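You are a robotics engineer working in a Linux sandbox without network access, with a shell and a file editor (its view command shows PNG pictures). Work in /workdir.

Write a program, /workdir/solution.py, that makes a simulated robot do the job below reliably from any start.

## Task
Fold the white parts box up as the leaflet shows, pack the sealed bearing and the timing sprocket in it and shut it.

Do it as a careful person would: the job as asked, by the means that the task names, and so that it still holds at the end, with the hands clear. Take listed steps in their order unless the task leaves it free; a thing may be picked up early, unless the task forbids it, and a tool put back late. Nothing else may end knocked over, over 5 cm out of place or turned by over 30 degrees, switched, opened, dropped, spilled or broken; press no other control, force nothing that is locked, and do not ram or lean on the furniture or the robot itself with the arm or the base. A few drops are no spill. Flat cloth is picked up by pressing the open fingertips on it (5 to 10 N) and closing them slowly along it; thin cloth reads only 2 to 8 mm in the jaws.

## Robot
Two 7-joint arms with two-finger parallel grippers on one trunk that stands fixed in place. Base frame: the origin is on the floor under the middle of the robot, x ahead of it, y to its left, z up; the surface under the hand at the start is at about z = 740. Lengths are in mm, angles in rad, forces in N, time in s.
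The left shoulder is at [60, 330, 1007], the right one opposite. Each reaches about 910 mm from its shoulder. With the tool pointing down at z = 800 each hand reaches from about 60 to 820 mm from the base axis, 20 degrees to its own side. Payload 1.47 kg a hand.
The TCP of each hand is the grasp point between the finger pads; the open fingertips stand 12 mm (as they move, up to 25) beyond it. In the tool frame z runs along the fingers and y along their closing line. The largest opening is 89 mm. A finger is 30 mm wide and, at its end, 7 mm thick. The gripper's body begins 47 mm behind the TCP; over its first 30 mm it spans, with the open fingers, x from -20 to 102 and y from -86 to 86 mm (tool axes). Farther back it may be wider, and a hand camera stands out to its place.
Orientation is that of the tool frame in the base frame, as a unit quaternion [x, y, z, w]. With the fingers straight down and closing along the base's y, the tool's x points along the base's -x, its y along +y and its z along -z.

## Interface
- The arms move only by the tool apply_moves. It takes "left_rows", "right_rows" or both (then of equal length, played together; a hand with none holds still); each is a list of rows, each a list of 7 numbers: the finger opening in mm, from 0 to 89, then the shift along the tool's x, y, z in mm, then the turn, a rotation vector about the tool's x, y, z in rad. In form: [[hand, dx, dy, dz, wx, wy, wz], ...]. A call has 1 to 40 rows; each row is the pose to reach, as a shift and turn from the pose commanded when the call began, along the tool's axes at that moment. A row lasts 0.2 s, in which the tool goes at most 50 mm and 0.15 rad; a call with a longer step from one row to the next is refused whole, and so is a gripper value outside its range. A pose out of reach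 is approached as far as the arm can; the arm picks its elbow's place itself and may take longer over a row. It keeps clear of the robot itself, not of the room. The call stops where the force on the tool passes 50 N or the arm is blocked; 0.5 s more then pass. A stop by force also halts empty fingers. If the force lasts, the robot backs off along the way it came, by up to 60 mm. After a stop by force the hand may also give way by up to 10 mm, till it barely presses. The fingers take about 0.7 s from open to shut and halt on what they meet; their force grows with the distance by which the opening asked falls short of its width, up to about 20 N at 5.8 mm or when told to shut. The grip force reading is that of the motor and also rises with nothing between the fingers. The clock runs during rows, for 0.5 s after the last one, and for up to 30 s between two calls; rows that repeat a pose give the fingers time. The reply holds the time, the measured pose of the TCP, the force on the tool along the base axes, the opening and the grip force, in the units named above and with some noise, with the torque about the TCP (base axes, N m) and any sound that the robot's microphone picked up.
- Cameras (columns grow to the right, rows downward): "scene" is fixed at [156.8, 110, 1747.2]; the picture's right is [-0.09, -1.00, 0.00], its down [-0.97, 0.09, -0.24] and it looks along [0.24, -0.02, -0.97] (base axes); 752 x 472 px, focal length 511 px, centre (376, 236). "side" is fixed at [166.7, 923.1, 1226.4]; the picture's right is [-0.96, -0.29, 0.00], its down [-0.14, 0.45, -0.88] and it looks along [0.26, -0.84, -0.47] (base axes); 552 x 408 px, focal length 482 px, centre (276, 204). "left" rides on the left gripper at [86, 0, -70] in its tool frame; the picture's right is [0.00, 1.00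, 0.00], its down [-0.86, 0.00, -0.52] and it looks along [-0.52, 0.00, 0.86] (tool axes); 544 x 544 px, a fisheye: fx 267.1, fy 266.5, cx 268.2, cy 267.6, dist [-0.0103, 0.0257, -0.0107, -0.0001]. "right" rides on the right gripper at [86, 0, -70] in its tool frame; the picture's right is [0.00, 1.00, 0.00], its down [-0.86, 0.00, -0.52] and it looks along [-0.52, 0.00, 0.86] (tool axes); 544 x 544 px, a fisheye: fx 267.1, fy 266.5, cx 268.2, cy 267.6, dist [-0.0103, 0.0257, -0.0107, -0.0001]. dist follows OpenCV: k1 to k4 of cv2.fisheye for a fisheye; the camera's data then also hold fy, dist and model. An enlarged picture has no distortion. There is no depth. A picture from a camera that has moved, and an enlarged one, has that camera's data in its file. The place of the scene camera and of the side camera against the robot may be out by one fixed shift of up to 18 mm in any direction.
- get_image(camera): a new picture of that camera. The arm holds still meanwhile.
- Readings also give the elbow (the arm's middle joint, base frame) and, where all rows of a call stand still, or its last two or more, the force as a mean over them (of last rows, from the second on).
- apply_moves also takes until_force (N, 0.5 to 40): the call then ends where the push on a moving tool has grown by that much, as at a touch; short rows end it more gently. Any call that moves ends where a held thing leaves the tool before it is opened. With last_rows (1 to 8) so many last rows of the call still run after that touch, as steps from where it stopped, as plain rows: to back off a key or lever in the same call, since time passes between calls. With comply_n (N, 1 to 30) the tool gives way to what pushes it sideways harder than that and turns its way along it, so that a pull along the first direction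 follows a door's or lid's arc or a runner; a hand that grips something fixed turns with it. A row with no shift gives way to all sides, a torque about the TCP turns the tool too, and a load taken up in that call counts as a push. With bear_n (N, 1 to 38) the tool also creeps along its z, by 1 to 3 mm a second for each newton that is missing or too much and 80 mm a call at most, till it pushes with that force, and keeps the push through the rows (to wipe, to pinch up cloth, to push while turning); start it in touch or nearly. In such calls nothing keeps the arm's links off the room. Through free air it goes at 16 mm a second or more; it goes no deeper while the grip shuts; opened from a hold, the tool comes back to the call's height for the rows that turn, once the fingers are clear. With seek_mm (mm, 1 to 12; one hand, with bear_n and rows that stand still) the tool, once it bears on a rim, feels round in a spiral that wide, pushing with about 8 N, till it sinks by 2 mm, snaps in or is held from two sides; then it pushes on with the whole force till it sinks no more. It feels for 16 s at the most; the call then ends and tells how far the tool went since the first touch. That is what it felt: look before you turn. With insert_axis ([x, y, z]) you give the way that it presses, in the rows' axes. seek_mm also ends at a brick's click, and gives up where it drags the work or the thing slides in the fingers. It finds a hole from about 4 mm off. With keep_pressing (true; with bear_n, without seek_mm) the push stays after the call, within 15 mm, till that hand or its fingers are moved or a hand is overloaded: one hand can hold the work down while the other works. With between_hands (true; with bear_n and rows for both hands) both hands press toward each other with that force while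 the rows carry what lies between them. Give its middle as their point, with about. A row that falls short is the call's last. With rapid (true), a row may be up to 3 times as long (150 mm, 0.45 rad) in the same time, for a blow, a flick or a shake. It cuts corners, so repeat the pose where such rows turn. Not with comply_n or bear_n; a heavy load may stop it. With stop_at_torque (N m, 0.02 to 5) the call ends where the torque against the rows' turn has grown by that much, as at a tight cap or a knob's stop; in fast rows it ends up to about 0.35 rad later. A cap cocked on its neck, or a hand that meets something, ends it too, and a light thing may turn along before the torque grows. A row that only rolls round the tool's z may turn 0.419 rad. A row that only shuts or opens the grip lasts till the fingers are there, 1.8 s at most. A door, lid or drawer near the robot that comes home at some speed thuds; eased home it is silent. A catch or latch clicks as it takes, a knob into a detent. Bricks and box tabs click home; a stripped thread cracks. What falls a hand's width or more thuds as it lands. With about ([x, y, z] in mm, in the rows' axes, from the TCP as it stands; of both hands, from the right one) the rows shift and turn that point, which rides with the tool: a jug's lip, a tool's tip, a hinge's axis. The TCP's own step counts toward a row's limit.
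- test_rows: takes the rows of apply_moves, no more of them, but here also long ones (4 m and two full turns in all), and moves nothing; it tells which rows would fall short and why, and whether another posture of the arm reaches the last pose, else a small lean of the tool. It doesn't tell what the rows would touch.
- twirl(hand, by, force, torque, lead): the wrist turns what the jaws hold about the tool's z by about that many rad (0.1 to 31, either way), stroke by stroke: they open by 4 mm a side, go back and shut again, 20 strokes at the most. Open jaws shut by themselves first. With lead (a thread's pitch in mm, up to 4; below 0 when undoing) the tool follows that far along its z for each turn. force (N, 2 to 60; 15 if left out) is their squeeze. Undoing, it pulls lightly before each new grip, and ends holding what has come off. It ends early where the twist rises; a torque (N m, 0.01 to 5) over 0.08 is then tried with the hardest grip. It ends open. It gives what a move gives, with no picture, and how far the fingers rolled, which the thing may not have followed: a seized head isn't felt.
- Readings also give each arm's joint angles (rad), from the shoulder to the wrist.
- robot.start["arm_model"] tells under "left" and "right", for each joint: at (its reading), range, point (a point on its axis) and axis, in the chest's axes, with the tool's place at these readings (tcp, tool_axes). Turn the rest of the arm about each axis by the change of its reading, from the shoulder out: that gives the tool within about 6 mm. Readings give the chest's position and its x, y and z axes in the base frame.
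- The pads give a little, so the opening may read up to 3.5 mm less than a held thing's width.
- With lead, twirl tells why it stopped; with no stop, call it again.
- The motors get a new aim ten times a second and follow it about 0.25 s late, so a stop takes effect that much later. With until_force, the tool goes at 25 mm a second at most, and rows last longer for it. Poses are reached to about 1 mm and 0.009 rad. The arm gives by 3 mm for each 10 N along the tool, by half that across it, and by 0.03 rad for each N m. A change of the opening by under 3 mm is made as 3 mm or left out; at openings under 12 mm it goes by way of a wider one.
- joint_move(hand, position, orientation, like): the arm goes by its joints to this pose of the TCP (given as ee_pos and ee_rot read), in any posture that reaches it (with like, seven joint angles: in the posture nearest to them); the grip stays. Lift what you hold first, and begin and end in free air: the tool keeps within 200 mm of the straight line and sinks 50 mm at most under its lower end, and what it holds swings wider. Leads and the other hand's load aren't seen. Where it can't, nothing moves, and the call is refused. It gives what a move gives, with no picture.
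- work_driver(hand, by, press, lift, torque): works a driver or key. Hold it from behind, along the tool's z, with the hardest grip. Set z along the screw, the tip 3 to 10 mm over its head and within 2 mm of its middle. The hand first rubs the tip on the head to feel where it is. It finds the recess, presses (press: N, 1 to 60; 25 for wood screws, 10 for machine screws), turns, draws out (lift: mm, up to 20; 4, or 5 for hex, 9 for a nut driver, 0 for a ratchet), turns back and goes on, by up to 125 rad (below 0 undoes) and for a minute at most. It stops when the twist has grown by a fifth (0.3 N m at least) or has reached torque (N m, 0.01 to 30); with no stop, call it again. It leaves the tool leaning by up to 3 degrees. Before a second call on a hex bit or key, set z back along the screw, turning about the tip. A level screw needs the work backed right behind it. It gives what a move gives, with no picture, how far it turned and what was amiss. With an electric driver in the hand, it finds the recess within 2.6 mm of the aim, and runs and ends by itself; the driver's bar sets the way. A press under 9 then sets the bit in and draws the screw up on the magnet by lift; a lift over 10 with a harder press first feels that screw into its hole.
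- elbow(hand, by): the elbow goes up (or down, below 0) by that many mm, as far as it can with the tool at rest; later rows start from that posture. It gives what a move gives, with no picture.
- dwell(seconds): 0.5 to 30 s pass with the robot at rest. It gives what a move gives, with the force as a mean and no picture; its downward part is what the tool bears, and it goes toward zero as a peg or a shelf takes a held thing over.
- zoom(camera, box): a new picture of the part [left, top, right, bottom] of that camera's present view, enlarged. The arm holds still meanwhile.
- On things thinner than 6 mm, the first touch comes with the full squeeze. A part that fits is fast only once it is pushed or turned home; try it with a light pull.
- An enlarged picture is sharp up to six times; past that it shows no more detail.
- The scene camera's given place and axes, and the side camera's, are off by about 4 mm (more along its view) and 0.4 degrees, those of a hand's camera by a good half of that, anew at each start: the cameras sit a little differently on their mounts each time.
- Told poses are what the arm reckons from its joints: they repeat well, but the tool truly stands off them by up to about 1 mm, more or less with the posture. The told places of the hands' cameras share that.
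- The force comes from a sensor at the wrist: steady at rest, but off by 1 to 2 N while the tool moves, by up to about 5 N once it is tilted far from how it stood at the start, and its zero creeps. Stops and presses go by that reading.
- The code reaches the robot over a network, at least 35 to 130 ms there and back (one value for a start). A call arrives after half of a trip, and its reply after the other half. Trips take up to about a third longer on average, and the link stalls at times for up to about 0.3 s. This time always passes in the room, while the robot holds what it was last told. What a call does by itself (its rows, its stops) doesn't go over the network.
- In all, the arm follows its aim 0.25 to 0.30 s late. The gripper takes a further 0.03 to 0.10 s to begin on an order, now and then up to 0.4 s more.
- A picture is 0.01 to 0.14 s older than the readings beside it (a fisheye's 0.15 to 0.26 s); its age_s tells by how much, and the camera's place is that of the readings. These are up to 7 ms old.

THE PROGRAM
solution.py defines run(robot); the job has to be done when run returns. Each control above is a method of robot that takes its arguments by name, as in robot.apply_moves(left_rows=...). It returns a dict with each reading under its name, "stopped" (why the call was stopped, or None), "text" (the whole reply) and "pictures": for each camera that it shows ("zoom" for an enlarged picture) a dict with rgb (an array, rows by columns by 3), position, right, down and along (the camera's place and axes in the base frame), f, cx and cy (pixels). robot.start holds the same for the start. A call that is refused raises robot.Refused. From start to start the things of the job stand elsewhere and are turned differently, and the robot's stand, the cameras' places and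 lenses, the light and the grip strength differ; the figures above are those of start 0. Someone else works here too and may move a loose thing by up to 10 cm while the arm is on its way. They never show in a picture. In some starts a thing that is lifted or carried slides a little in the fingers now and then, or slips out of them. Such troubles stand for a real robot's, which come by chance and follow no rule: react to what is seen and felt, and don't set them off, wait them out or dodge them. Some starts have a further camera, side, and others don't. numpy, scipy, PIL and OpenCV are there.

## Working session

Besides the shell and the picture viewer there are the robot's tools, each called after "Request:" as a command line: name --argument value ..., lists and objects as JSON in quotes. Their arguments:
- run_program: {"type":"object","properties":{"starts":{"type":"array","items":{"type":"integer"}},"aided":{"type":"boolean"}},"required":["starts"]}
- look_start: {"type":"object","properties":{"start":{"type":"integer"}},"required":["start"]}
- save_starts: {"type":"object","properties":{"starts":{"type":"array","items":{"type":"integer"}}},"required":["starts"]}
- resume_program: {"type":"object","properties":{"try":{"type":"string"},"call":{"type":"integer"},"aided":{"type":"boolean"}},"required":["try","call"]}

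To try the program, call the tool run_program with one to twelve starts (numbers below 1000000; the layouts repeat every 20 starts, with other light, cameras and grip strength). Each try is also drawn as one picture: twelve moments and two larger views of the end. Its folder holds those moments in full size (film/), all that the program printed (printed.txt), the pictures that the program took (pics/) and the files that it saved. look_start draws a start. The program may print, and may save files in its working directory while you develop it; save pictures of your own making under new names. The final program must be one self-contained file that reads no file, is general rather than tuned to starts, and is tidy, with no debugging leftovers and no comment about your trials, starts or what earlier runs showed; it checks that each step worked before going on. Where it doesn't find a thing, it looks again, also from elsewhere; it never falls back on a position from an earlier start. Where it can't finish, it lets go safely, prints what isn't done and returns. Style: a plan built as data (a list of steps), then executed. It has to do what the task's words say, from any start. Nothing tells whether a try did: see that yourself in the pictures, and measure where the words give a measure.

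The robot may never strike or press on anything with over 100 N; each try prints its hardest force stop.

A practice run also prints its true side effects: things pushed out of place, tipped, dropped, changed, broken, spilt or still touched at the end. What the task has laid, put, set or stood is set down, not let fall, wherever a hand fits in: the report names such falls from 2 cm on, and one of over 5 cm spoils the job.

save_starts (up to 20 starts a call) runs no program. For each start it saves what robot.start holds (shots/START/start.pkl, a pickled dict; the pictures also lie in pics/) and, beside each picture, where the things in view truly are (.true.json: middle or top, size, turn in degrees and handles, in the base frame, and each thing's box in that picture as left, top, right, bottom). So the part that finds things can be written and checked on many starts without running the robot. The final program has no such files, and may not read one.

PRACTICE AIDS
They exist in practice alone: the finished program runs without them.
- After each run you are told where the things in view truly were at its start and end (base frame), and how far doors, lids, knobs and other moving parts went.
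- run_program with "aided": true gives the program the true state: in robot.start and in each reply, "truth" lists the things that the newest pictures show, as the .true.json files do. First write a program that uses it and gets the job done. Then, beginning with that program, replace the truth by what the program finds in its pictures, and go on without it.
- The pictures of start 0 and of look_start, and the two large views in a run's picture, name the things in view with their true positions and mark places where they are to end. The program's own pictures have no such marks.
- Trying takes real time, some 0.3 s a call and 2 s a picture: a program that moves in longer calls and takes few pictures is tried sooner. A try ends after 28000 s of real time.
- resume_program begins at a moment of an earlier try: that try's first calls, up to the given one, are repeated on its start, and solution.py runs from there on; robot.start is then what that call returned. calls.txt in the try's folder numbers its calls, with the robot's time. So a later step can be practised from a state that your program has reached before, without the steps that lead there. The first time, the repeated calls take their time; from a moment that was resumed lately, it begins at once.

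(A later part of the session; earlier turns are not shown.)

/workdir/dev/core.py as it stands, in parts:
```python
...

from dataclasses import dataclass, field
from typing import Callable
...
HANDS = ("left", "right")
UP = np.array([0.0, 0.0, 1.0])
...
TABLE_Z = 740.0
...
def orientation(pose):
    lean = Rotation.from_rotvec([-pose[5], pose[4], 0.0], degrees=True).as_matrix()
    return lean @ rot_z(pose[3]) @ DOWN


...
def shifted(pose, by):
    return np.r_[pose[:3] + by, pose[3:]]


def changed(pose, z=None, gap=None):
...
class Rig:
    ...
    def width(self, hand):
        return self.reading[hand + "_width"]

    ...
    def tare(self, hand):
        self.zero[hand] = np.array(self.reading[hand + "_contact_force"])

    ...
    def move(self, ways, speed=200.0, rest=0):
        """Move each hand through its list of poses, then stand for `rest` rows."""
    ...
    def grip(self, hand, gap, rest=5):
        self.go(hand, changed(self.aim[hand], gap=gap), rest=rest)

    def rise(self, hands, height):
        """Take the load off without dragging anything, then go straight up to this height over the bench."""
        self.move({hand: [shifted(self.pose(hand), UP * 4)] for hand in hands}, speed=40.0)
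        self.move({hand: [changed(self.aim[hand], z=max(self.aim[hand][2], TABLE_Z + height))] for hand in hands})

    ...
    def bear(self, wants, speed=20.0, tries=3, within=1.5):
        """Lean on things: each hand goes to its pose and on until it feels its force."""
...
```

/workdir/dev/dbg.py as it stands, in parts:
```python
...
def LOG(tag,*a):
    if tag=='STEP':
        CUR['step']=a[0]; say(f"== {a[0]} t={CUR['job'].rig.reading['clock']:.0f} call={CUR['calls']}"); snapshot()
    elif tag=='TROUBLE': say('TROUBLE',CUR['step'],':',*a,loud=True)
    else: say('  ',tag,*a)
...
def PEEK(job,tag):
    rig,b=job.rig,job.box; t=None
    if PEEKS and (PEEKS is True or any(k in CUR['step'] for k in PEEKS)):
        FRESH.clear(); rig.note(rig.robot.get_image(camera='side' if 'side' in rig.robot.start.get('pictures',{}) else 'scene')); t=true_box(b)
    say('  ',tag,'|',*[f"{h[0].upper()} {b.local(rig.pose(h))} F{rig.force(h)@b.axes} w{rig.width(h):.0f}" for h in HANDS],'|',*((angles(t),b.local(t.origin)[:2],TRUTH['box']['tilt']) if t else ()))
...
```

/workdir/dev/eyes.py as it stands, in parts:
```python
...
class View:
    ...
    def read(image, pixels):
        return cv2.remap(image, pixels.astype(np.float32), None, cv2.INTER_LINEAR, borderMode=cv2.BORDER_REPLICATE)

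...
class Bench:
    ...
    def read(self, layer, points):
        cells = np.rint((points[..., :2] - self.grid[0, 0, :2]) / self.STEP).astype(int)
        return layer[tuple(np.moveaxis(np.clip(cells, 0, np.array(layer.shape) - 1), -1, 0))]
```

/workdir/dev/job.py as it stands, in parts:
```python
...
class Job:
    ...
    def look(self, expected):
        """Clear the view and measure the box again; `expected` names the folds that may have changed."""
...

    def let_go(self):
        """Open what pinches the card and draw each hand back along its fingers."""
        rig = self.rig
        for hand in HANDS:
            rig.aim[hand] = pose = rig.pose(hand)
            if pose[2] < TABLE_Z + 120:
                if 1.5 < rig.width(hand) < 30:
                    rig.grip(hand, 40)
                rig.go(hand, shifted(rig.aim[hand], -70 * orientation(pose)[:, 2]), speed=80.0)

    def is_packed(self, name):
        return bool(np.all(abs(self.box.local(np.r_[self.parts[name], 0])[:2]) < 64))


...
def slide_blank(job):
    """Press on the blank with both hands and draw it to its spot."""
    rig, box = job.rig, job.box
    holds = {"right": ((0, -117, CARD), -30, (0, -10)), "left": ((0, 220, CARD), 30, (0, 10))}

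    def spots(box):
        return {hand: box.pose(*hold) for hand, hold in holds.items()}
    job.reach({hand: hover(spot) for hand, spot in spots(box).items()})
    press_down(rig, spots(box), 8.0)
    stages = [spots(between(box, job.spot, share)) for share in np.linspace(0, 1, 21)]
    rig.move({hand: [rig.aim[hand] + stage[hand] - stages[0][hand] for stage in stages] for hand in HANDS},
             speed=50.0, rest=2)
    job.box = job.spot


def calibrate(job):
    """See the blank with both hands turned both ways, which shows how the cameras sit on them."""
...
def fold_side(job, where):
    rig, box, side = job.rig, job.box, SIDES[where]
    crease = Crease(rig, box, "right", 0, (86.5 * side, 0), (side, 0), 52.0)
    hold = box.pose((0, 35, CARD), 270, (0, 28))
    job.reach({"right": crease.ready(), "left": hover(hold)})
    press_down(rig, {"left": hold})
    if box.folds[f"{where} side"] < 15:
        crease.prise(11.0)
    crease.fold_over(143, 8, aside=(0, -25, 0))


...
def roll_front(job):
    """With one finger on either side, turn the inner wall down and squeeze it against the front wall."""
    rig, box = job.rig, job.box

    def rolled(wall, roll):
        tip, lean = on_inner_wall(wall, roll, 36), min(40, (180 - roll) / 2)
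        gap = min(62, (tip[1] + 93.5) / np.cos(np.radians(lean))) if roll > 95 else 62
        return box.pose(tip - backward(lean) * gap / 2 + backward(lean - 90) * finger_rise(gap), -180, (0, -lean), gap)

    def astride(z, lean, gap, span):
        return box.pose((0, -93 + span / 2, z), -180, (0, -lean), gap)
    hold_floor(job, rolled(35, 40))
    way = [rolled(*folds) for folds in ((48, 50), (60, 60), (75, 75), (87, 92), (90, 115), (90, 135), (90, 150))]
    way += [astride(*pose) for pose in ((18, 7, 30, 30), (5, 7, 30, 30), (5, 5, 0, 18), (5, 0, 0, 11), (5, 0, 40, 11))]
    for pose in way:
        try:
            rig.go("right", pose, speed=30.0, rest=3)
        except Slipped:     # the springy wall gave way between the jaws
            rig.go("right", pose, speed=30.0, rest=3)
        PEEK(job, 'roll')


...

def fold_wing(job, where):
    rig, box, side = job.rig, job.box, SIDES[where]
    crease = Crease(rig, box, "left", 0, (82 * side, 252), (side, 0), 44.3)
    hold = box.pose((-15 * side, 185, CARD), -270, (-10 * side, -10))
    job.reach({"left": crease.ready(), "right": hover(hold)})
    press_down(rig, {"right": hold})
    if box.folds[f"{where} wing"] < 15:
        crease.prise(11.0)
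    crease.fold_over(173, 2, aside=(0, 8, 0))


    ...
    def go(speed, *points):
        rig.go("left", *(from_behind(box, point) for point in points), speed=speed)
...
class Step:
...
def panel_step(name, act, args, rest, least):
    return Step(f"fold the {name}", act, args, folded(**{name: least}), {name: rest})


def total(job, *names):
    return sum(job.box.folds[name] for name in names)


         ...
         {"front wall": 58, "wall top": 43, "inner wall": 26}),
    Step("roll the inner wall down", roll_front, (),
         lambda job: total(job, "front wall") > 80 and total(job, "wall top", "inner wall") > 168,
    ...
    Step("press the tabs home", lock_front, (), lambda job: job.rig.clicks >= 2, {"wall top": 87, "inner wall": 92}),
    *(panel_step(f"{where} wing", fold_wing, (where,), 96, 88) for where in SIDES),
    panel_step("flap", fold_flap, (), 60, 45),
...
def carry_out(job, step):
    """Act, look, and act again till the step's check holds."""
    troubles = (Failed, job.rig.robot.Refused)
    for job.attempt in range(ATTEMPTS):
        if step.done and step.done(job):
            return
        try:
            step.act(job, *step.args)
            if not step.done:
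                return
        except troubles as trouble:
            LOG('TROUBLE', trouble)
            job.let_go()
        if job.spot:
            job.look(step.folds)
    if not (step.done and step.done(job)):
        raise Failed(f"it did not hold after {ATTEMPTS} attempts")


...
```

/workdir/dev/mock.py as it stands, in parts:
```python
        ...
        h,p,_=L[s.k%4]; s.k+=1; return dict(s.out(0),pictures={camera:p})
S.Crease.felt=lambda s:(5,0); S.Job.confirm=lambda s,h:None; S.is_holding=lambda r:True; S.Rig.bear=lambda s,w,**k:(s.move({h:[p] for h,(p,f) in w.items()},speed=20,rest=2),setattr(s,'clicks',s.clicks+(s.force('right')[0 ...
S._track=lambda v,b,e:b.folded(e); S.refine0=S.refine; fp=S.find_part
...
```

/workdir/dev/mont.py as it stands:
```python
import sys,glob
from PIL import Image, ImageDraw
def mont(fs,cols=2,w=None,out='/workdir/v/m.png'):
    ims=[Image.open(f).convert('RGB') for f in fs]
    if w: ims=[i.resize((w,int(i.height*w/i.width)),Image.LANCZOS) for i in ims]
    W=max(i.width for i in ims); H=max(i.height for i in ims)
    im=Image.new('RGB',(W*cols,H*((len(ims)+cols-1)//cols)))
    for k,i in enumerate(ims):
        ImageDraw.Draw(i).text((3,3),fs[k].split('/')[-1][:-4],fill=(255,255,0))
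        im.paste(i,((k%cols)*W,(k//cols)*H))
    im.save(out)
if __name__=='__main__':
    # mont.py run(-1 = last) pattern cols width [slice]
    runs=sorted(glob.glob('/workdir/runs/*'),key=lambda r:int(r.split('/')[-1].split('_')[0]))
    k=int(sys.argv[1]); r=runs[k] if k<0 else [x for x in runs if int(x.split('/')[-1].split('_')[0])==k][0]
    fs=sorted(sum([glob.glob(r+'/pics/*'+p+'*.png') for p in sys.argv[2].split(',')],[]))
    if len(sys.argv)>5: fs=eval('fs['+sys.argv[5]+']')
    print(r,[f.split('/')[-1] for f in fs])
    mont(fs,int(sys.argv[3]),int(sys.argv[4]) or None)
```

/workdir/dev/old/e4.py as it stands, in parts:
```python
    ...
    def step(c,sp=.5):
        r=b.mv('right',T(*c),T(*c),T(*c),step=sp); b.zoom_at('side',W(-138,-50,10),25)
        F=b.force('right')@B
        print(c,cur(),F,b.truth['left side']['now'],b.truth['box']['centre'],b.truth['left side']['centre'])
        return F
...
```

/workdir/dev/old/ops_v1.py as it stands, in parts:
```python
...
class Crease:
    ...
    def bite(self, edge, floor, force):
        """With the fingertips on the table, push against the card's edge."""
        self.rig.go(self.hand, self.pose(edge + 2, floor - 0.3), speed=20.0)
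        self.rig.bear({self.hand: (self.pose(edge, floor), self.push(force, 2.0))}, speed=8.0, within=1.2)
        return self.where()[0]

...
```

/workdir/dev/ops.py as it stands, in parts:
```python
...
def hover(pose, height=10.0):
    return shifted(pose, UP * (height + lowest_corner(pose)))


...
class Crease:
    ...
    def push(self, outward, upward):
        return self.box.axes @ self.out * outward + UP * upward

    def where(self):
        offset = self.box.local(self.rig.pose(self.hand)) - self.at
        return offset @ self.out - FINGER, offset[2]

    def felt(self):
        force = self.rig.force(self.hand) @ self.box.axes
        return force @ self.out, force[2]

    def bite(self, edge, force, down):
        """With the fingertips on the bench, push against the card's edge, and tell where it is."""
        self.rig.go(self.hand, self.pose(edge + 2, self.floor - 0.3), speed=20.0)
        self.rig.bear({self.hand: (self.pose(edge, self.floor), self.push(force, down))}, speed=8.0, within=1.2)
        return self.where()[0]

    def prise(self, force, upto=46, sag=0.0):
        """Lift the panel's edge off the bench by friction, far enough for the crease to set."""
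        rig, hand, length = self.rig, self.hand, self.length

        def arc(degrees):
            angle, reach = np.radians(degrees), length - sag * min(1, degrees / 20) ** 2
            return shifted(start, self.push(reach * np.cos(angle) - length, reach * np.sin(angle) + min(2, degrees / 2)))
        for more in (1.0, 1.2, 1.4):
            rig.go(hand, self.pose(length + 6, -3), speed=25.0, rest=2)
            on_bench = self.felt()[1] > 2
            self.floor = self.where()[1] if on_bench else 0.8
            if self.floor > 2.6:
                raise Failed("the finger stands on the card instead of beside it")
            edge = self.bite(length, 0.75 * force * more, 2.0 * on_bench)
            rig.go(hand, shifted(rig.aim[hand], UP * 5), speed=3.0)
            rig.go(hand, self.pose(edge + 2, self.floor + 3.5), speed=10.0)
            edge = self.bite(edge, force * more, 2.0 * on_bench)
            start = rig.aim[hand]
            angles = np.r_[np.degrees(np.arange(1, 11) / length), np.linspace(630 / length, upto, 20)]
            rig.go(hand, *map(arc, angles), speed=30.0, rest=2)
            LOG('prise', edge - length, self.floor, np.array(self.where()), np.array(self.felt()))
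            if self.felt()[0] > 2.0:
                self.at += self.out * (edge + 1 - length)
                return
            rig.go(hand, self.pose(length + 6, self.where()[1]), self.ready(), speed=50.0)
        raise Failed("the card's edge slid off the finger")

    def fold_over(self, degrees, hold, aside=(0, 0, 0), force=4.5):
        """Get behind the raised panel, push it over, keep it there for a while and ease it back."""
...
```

```bash
cd /workdir/runs; for s in 14 2 13; do echo "#### $s"; head -n 34 051_start$s/log.txt | cut -c1-220; done; echo '#### 8'; head -n 90 051_start8/log.txt | cut -c1-220
```

```text
#### 14
== find the blank and the parts t=0 call=0
   got [386.8  68.1   7.9] true [386.1  69.2   8. ] spot 355.0 {'bearing': array([ 290.6, -230. ]), 'sprocket': array([ 500.2, -284.4])} [-0.8  0.5 -0.4  0.2 -0.3 -0. ] [-1.8  1.1  4.8 -0.  -0.  -0.2]
== move the bearing out of the way t=10 call=11
   seen bearing [ 290.6 -230. ] [ 290.8 -229.8] (np.float64(1.8965123891830442), np.float64(0.04091983288526535))
   set 2 [0.3 0.1 2.8] 51.6
   true [386.   69.3   8. ]  b[-139.5 -337.2    9. ] s[  62.9 -362.7   10. ] tilt 0
== move the sprocket out of the way t=50 call=38
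== slide the blank to a free place t=50 call=38
   confirm 0.99 moved 0.0
   true [361.6   7.4   1.1]  b[ -72.3 -290.     9. ] s[ 131.8 -291.    10. ] tilt 0
== calibrate the cameras t=79 call=58
   got [362.5   6.    1. ] true [361.6   7.4   1.1] spot 355.0 {'bearing': array([ 296., -284.]), 'sprocket': array([ 500.2, -284.4])} [-1.3  0.  -0.6  0.2 -0.3 -0. ] [-2.6  0.6  4.3  0.1 -0.1 -0.1]
== fold the near side t=92 call=68
   confirm 0.90 moved 0.0
   prise -2.6 0.8 [28.  44.7] [0.  0.2]
   prise -16.9 0.8 [18.6 47.8] [0.1 0.1]
   prise -21.9 0.8 [14.5 49.2] [0.1 0. ]
TROUBLE fold the near side : the card's edge slid off the finger
  FAIL left [-8.5 74.4 58.9] [351.6  81.6 798.9 271.1  -0.5  27.9   0. ] [-0.7 -0.2 -0.1] [ 0.4 -0.1  0.2  2.7  1.1  0.5  1.2]
END t= 199.1
#### 2
== find the blank and the parts t=0 call=0
   got [521.  -57.6   9.2] true [522.1 -57.8   9.1] spot 510.0 {'bearing': array([ 654. , -304.6]), 'sprocket': array([ 664.9, -230.5])} [ 1.3 -1.5 -0.1 -0.1  0.1 -0.1] [ 0.2  1.5  0.6 -0.  -0.  -0. ]
== move the bearing out of the way t=12 call=11
== move the sprocket out of the way t=12 call=11
   seen sprocket [ 664.9 -230.5] [ 667.  -233.3] (np.float64(0.7542283535003662), np.float64(0.021589243784546852))
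   set 2 [ 0.4 -0.4  2.8] 49.3
   true [522.  -57.8   9.1]  b[  92.9 -266.3    9. ] s[  -8.2 -271.3   10. ] tilt 0
== slide the blank to a free place t=49 call=35
   confirm 0.91 moved 0.1
   true [512.6  -7.1   1.8]  b[ 134.  -303.3    9. ] s[  34.4 -321.2   10. ] tilt 0
== calibrate the cameras t=78 call=55
   got [511.9  -7.1   1.5] true [512.6  -7.1   1.8] spot 510.0 {'bearing': array([ 654. , -304.6]), 'sprocket': array([ 556., -328.])} [ 1.3 -1.7 -0.6 -0.1  0.1 -0.1] [ 0.3  1.1  0.2  0.   0.  -0. ]
== fold the near side t=100 call=71
   confirm 0.83 moved 0.1
   prise -17.2 0.8 [19.3 50.4] [-0.1 -0.3]
   prise -21.2 0.8 [14.5 52.2] [-0.4 -0.1]
   prise -25.5 0.8 [10.6 54.8] [-0.1 -0.4]
TROUBLE fold the near side : the card's edge slid off the finger
  FAIL left [-9.5 72.2 54.9] [500.9  64.8 794.9 271.8  -0.8  28.2   0. ] [-0.4 -0.1 -0.2] [-0.   0.3  0.5  2.2  0.7  0.5  1.4]
END t= 212.2
#### 13
== find the blank and the parts t=0 call=0
   got [534.7  58.6 -20.6] true [535.   61.4 -20.5] spot 510.0 {'bearing': array([ 541.8, -218.2]), 'sprocket': array([ 731. , -183.7])} [-0.4  2.3  2.1 -0.3 -0.  -0.1] [ 2.1 -0.6  0.4 -0.3  0.1 -0.2]
== move the bearing out of the way t=11 call=11
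   seen bearing [ 541.8 -218.2] [ 542. -218.] (np.float64(1.6717554330825806), np.float64(0.041437845677137375))
   set 2 [-0.1  0.2  2.7] 51.6
   true [535.   61.4 -20.5]  b[ 161.4 -291.3    9. ] s[ 267.6 -158.6   10. ] tilt 0
== move the sprocket out of the way t=52 call=38
== slide the blank to a free place t=52 call=38
   confirm 0.69 moved 0.1
   true [516.1   7.1  -4.4]  b[  89. -269.    9.] s[ 227.8 -171.    10. ] tilt 0
   confirm 0.84 moved 0.1
   true [511.4   2.1  -1.8]  b[  81.  -267.7    9. ] s[ 224.2 -176.2   10. ] tilt 0
== calibrate the cameras t=112 call=76
   got [511.3  -0.6  -1.6] true [511.4   2.1  -1.8] spot 510.0 {'bearing': array([ 584., -268.]), 'sprocket': array([ 731. , -183.7])} [ 0.9  0.4  1.3  0.   0.1 -0.2] [ 2.1 -1.   0.2 -0.2  0.2 -0.3]
== fold the near side t=136 call=92
   confirm 0.83 moved 0.1
   prise -1.3 0.8 [27.3 43. ] [ 0.2 -0.1]
   prise -14.6 0.8 [21.3 45.6] [-0.1  0.1]
   prise -59.5 0.8 [-23.4  54.1] [ 0.  -0.5]
TROUBLE fold the near side : the card's edge slid off the finger
  FAIL left [-9.6 71.9 55.8] [504.   74.3 795.8 268.1   1.   27.9   0. ] [ 0.1 -0.4 -0.3] [-0.1  0.3  0.4  2.2  0.6  0.6  1.4]
END t= 243.3
#### 8
== find the blank and the parts t=0 call=0
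   got [466.8  94.1  30.1] true [466.4  94.2  30.5] spot 480.0 {'bearing': array([ 447.8, -126.7]), 'sprocket': array([ 682. , -141.2])} [ 0.3  0.7 -2.3 -0.2  0.2  0.1] [ 1.9 -1.3  4.3  0.  -0.  -0.3]
== move the bearing out of the way t=11 call=11
   seen bearing [ 447.8 -126.7] [ 447.8 -125.7] (np.float64(1.7795919179916382), np.float64(0.036535926163196564))
   set 2 [-0.1 -0.5  2.6] 50.4
   true [466.4  94.2  30.5]  b[-233.3 -283.     9. ] s[  66.5 -309.9   10. ] tilt 0
== move the sprocket out of the way t=50 call=38
== slide the blank to a free place t=50 call=38
   confirm 0.95 moved 0.2
   true [483.3   7.9   5.1]  b[ -98.6 -268.2    9. ] s[ 183.8 -163.9   10. ] tilt 0
   confirm 0.94 moved 0.1
   true [481.6   1.7   1.8]  b[ -81.  -267.3    9. ] s[ 194.9 -146.8   10. ] tilt 0
== calibrate the cameras t=105 call=78
   got [480.9   1.7   1.6] true [481.6   1.7   1.8] spot 480.0 {'bearing': array([ 408., -268.]), 'sprocket': array([ 682. , -141.2])} [ 0.6  0.  -2.4 -0.1  0.2  0.1] [ 1.  -1.3  4.1  0.  -0.  -0.3]
== fold the near side t=121 call=90
   confirm 0.88 moved 0.1
   prise -1.6 0.6 [31.2 40.5] [6.2 0.6]
   over 143 [-29.9  29.3] [4.8 6.8]
   true [481.1   3.2   2.5] S-=82 Ef-=-1 Eb-=-1 b[ -83.7 -267.8    9. ] s[ 193.6 -150.7   10. ] tilt 0
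== fold the far side t=189 call=125
   confirm 0.89 moved 0.1
   prise -3.2 0.6 [30.9 37.8] [7.3 1.2]
   over 143 [-29.   28.4] [5.8 4.7]
   true [476.8   4.4   1.8] S-=82 S+=82 Ef-=-1 Ef+=-1 Eb-=-1 b[ -76.3 -270.1    9. ] s[ 199.6 -149.7   10. ] tilt 0
== fold the near front ear t=258 call=160
   confirm 0.90 moved 0.0
   true [476.8   4.4   1.8] S-=82 S+=82 Ef-=89 Ef+=-1 Eb-=-1 b[ -76.3 -270.1    9. ] s[ 199.6 -149.7   10. ] tilt 0
== fold the far front ear t=294 call=180
   confirm 0.73 moved 0.0
   true [476.5   4.4   1.8] S-=82 S+=82 Ef-=89 Ef+=89 Eb-=-1 b[ -76.  -270.1    9. ] s[ 199.9 -149.7   10. ] tilt 0
== fold the near back ear t=330 call=200
   confirm 0.93 moved 0.1
   true [476.3   3.6   1.8] S-=83 S+=82 Ef-=89 Ef+=89 Eb-=89 b[ -75.7 -269.4    9. ] s[ 200.2 -148.9   10. ] tilt 0
== fold the far back ear t=369 call=224
   confirm 0.77 moved 0.1
   true [476.    2.6   1.8] S-=82 S+=82 Ef-=89 Ef+=89 Eb-=89 Eb+?90 b[ -75.5 -268.4    9. ] s[ 200.4 -147.9   10. ] tilt 0
== raise the front wall t=405 call=244
   confirm 0.88 moved 0.0
   prise -1.9 0.5 [74.5 72.5] [4.8 2. ]
   over | L [-0.7 39.6  7. ] F[ 1.5 -0.  24.1] w0 R [ -0.4 -33.3  57.3] F[ 0.1 -1.6  3. ] w0 | S-=84 S+=84 Ef-=100 Ef+=100 Eb-=89 Eb+=89 F=91 T=61 I=28 [-0.6  1.4] 0
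   hook | L [-0.8 39.6  7. ] F[ 1.5 -0.1 24.2] w0 R [  0.6 -37.2  27.3] F[0.8 1.4 4.1] w0 | S-=85 S+=85 Ef-=93 Ef+=93 Eb-=89 Eb+=89 F=90 T=50 I=84 [-0.6  1.4] 0
   true [474.5   4.4   1.8] S-=83 S+=82 Ef-=88 Ef+=88 Eb-=89 Eb+?90 F=49 T=31 I=41 b[ -74.  -270.2    9. ] s[ 201.9 -149.7   10. ] tilt 0
== roll the inner wall down t=461 call=277
   confirm 0.86 moved 0.1
   roll | L [ 0.1 38.4  7.1] F[ 3.  -2.1 23.7] w0 R [  -0.2 -145.    59.5] F[ 0.1 -0.2  0.1] w62 | S-=83 S+=82 Ef-=88 Ef+=88 Eb-=89 Eb+=89 F=49 T=31 I=41 [0.3 0. ] 0
   roll | L [-0.  38.5  7.1] F[ 2.9 -2.1 23.8] w0 R [  -0.  -121.1   62.6] F[0.  0.1 0. ] w62 | S-=83 S+=82 Ef-=88 Ef+=88 Eb-=89 Eb+=89 F=54 T=31 I=41 [0.1 0. ] 0
   roll | L [-0.1 38.5  7.1] F[ 2.8 -2.  23.7] w0 R [ -0.7 -92.6  53.7] F[-0.3 -0.5  0.5] w62 | S-=83 S+=82 Ef-=88 Ef+=88 Eb-=89 Eb+=89 F=68 T=36 I=48 [0.1 0. ] 0
   roll | L [-0.2 38.5  7.1] F[ 2.8 -2.  23.8] w0 R [  0.1 -74.1  36.5] F[ 0.3 -0.5  0.7] w62 | S-=83 S+=82 Ef-=88 Ef+=88 Eb-=89 Eb+=89 F=80 T=43 I=56 [0.1 0.2] 0
   roll | L [-0.2 38.5  7.1] F[ 2.6 -2.  23.8] w0 R [  0.3 -72.6  28.9] F[ 0.1 -1.2  4.2] w50 | S-=85 S+=85 Ef-=88 Ef+=88 Eb-=89 Eb+=89 F=82 T=43 I=74 [0.1 0.2] 0
   roll | L [-0.1 38.6  7.1] F[ 2.7 -1.9 23.8] w0 R [  0.2 -75.7  23.6] F[-0.5 -0.9  3.5] w38 | S-=87 S+=87 Ef-=89 Ef+=89 Eb-=89 Eb+=89 F=86 T=50 I=85 [0.1 0.2] 0
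   roll | L [-0.1 38.6  7.1] F[ 2.6 -1.9 23.9] w0 R [  0.  -79.2  20.3] F[0.2 0.1 2.4] w29 | S-=87 S+=87 Ef-=89 Ef+=89 Eb-=89 Eb+=89 F=88 T=55 I=94 [0.1 0.2] 0
   roll | L [-0.2 38.6  7.1] F[ 2.6 -2.  23.8] w0 R [ -0.3 -78.5  18.8] F[-0.6 -1.8  3.4] w29 | S-=87 S+=87 Ef-=89 Ef+=89 Eb-=89 Eb+=89 F=88 T=57 I=94 [0.1 0.2] 0
   roll | L [-0.2 38.6  7.1] F[ 2.4 -1.8 23.9] w0 R [  0.1 -78.    7. ] F[ 0.5 -0.7  3.5] w30 | S-=87 S+=87 Ef-=90 Ef+=90 Eb-=89 Eb+=89 F=89 T=56 I=100 [0.1 0.2] 0
   roll | L [-0.3 38.7  7.1] F[ 2.2 -1.  24.4] w0 R [ -0.2 -87.    4.3] F[-0.2 -3.3  0.3] w11 | S-=88 S+=88 Ef-=90 Ef+=90 Eb-=89 Eb+=89 F=90 T=60 I=119 [-0.1  0.2] 0
   roll | L [-0.3 38.7  7.1] F[ 2.2 -1.3 24.2] w0 R [ -0.4 -88.    4.3] F[-0.2 -2.2  0.4] w9 | S-=88 S+=88 Ef-=90 Ef+=90 Eb-=89 Eb+=89 F=90 T=61 I=119 [-0.1  0.2] 0
   roll | L [-0.3 38.7  7.1] F[ 2.3 -1.4 24.2] w0 R [ -0.1 -86.7   5.7] F[0.6 1.9 1. ] w41 | S-=88 S+=88 Ef-=90 Ef+=90 Eb-=89 Eb+=89 F=89 T=51 I=107 [-0.1  0.2] 0
   true [393.2 -42.4   0. ] S-=88 S+=88 Ef-=90 Ef+=90 Eb-=89 Eb+?90 F=90 T=60 I=120 L=-3 b[  15.8 -225.6    9. ] s[287.8 -96.6  10. ] tilt 9
== press the tabs home t=508 call=320
   confirm 0.00 moved 123.2
TROUBLE press the tabs home : the box has been moved
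   true [ 485.6 -130.4  -89.5] S-=83 S+=82 Ef-=87 Ef+=87 Eb-=89 Eb+=88 F=52 T=33 I=71 B=1 b[137.  -77.7   9. ] s[ 10.2 195.3  10. ] tilt 4
   confirm 0.35 moved 0.0
   true [ 484.6 -130.4  -89.5] S-=83 S+=82 Ef-=88 Ef+=88 Eb-=89 Eb+=88 F=42 T=34 I=71 B=-1 L=-2 b[137.  -76.7   9. ] s[ 10.2 196.3  10. ] tilt 5
   confirm 0.20 moved 0.0
   true [ 450.4 -133.6  -88.9] S-=80 S+=80 Ef-=100 Ef+=100 Eb-=89 Eb+=88 F=35 T=46 I=119 L=-1 b[133.6 -44.    9. ] s[  9.9 230.5  10. ] tilt 4
   confirm 0.20 moved 0.0
   true [ 441.2 -135.2  -88.9] S-=80 S+=80 Ef-=89 Ef+=89 Eb-=89 Eb+=88 F=24 T=34 I=75 L=-1 b[132.1 -34.8   9. ] s[  8.5 239.7  10. ] tilt 4
END t= 624.6
```

```bash
cd /workdir; ls runs/051_start8/pics/*.png | tail -42 | head -22 | xargs -n1 basename | tr '\n' ' '; cat > /tmp/m1.py <<'E'
import sys,glob; sys.path.insert(0,'/workdir/dev')
from mont import mont
f=sorted(glob.glob('/workdir/runs/051_start8/pics/*.png'))
k=[i for i,x in enumerate(f) if 'side' in x or 'scene' in x]
mont([f[k[-1]],f[k[-1]+1],f[k[-1]+2],f[k[-12]-4],f[k[-12]-3],sorted(glob.glob('/workdir/runs/051_start14/pics/*right.png'))[-1]],3,544)
E
python3 /tmp/m1.py
```

```text
247_left.png 248_right.png 261_left.png 262_right.png 269_left.png 270_right.png 283_left.png 284_right.png 291_right.png 292_left.png 310_side.png 312_side.png 318_left.png 319_right.png 325_right.png 326_left.png 333_side.png 335_side.png 337_side.png 339_side.png 341_side.png 343_side.png 
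```

View /workdir/v/m.png

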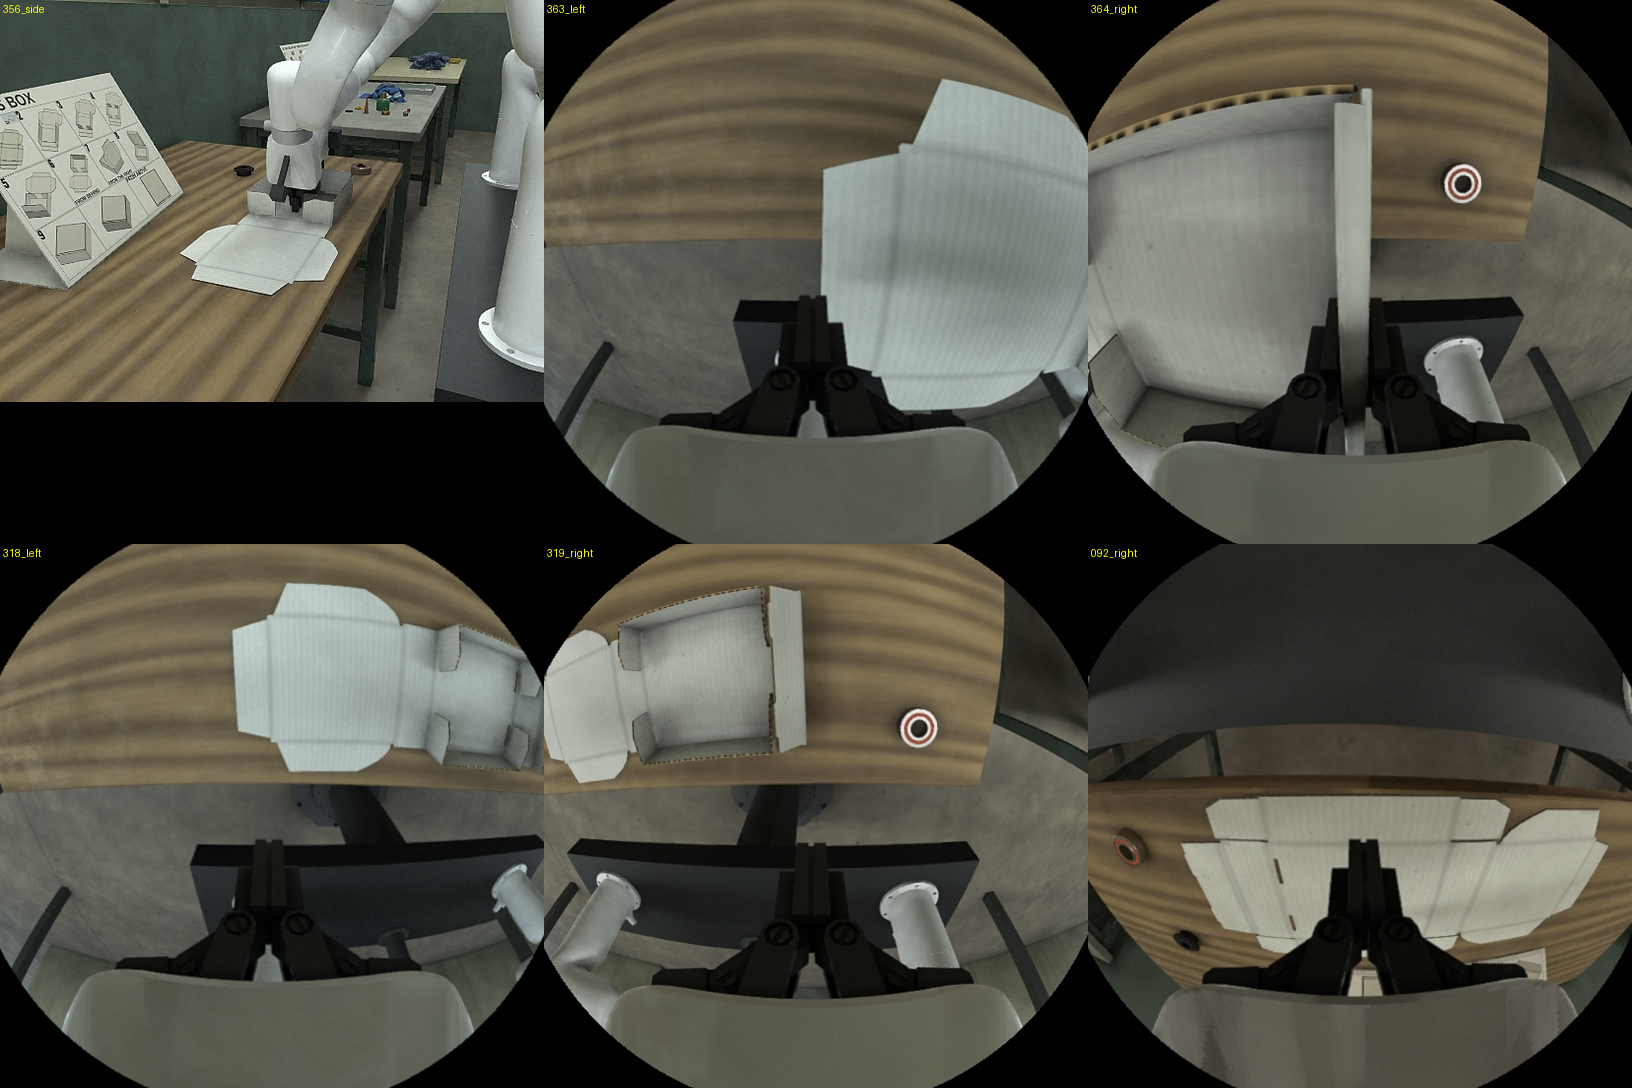

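```bash
cd /workdir/dev; python3 - <<'E'
s=open('ops.py').read()
s=s.replace('''    def bite(self, edge, force, down):''','''    def bite(self, edge, force):''').replace("self.push(force, down))","self.push(force, 2.0))")
s=s.replace('''        for more in (1.0, 1.2, 1.4):
            rig.go(hand, self.pose(length + 6, -3), speed=25.0, rest=2)
            on_bench = self.felt()[1] > 2
            self.floor = self.where()[1] if on_bench else 0.8
''','''        for more, beyond_rim in ((1.0, 0.0), (1.15, -2.5), (1.3, -1.0)):
            rig.go(hand, self.pose(length + 6, -3), speed=25.0, rest=2)
            LOG('floor', self.where()[1], self.felt()[1])
            self.floor = self.where()[1] if self.where()[1] > -1 else beyond_rim
            rig.go(hand, self.pose(length + 6, self.floor - 0.3), speed=25.0)
''')
s=s.replace(", 2.0 * on_bench)",")")
s=s.replace('''            edge = self.bite(length, 0.75 * force * more)
''','''            edge = self.bite(length, 0.75 * force * more)
            LOG('bite', np.array(self.where()), np.array(self.felt()))
''').replace('''            start = rig.aim[hand]
''','''            LOG('bite', np.array(self.where()), np.array(self.felt()))
            start = rig.aim[hand]
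''')
open('ops.py','w').write(s)
s=open('job.py').read()
a=s.index('    def let_go(self):'); b=s.index('    def is_packed')
s=s[:a]+'''    def let_go(self):
        """Open what pinches the card and draw each hand back along its fingers, the holding hand last."""
        rig = self.rig
        for hand in sorted(HANDS, key=lambda hand: rig.force(hand)[2]):
            pose = rig.pose(hand)
            if pose[2] < TABLE_Z + 120:
                with suppress(Failed, rig.robot.Refused):
                    rig.go(hand, pose, speed=40.0)
                    if 1.5 < rig.width(hand) < 44:
                        rig.grip(hand, 62)
                    rig.go(hand, shifted(rig.aim[hand], -70 * orientation(pose)[:, 2]), speed=80.0)

'''+s[b:]
s=s.replace('''             speed=50.0, rest=2)
    job.box = job.spot
''','''             speed=50.0, rest=2)
    lag = {hand: (stages[-1][hand] - rig.pose(hand))[:3] * (1, 1, 0) for hand in HANDS}
    rig.move({hand: [shifted(rig.aim[hand], lag[hand])] for hand in HANDS}, speed=30.0, rest=2)
    job.box = job.spot
''')
s=s.replace("crease.fold_over(143, 8","crease.fold_over(151, 8")
a=s.index("    way += [astride("); b=s.index('def fold_wing')
s=s[:a]+'''    way += [astride(*pose) for pose in ((18, 7, 30, 30), (5, 7, 30, 30), (5, 5, 0, 18), (5, 0, 0, 11))]
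    stroke = [astride(*pose) for pose in ((5, 0, 14, 12), (18, 0, 14, 12), (18, 0, 0, 11), (4, 0, 0, 11))]
    clicks = rig.clicks
    for pose in way + stroke + stroke:
        if rig.clicks < clicks + 2:
            with suppress(Slipped):     # the springy wall gives way between the jaws
                rig.go("right", pose, speed=30.0, rest=3)
            if rig.aim["right"] is not pose and not np.allclose(rig.aim["right"], pose):
                rig.go("right", pose, speed=30.0, rest=3)
            PEEK(job, 'roll')
    rig.grip("right", 40)
    rig.go("right", changed(rig.aim["right"], z=TABLE_Z + 105), speed=80.0)
    top = box.pose((0, -88, 56), -270)
    rig.go("right", changed(top, z=TABLE_Z + 105), hover(top), rest=2)
    rig.tare("right")
    for force in (8, 16, 25, 33):
        rig.bear({"right": (changed(top, z=min(top[2], rig.pose("right")[2])), UP * force)})
    PEEK(job, 'pressed')
    rig.rise(["right"], 110)


'''+s[b:]
s=s.replace('''            with suppress(Slipped):     # the springy wall gives way between the jaws
                rig.go("right", pose, speed=30.0, rest=3)
            if rig.aim["right"] is not pose and not np.allclose(rig.aim["right"], pose):
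                rig.go("right", pose, speed=30.0, rest=3)
''','''            try:
                rig.go("right", pose, speed=30.0, rest=3)
            except Slipped:     # the springy wall gave way between the jaws
                rig.go("right", pose, speed=30.0, rest=3)
''')
a=s.index('    Step("roll the inner'); b=s.index('    *(panel_step(f"{where} wing"')
s=s[:a]+'''    Step("roll the inner wall down till its tabs click", roll_front, (),
         lambda job: job.rig.clicks >= 2 and total(job, "front wall") > 80 and total(job, "wall top", "inner wall") > 168,
         {"front wall": 90, "wall top": 87, "inner wall": 92, "near side": 89, "far side": 89}),
'''+s[b:]
s=s.replace('''            job.let_go()
        if job.spot:
            job.look(step.folds)
''','''            job.let_go()
        if job.spot:
            job.look(step.folds)
''')
open('job.py','w').write(s)
s=open('core.py').read()
s=s.replace("from dataclasses","from contextlib import suppress\nfrom dataclasses")
open('core.py','w').write(s)
E
./mk USE_TRUTH=True "PEEKS=['front wall','roll','back wall','shut']"; sed -i "s/'tabs' in/'roll' in/" mock.py; python3 mock.py 8
```

```text
The box is folded, packed and shut.
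768.7000000000014 465 75
```

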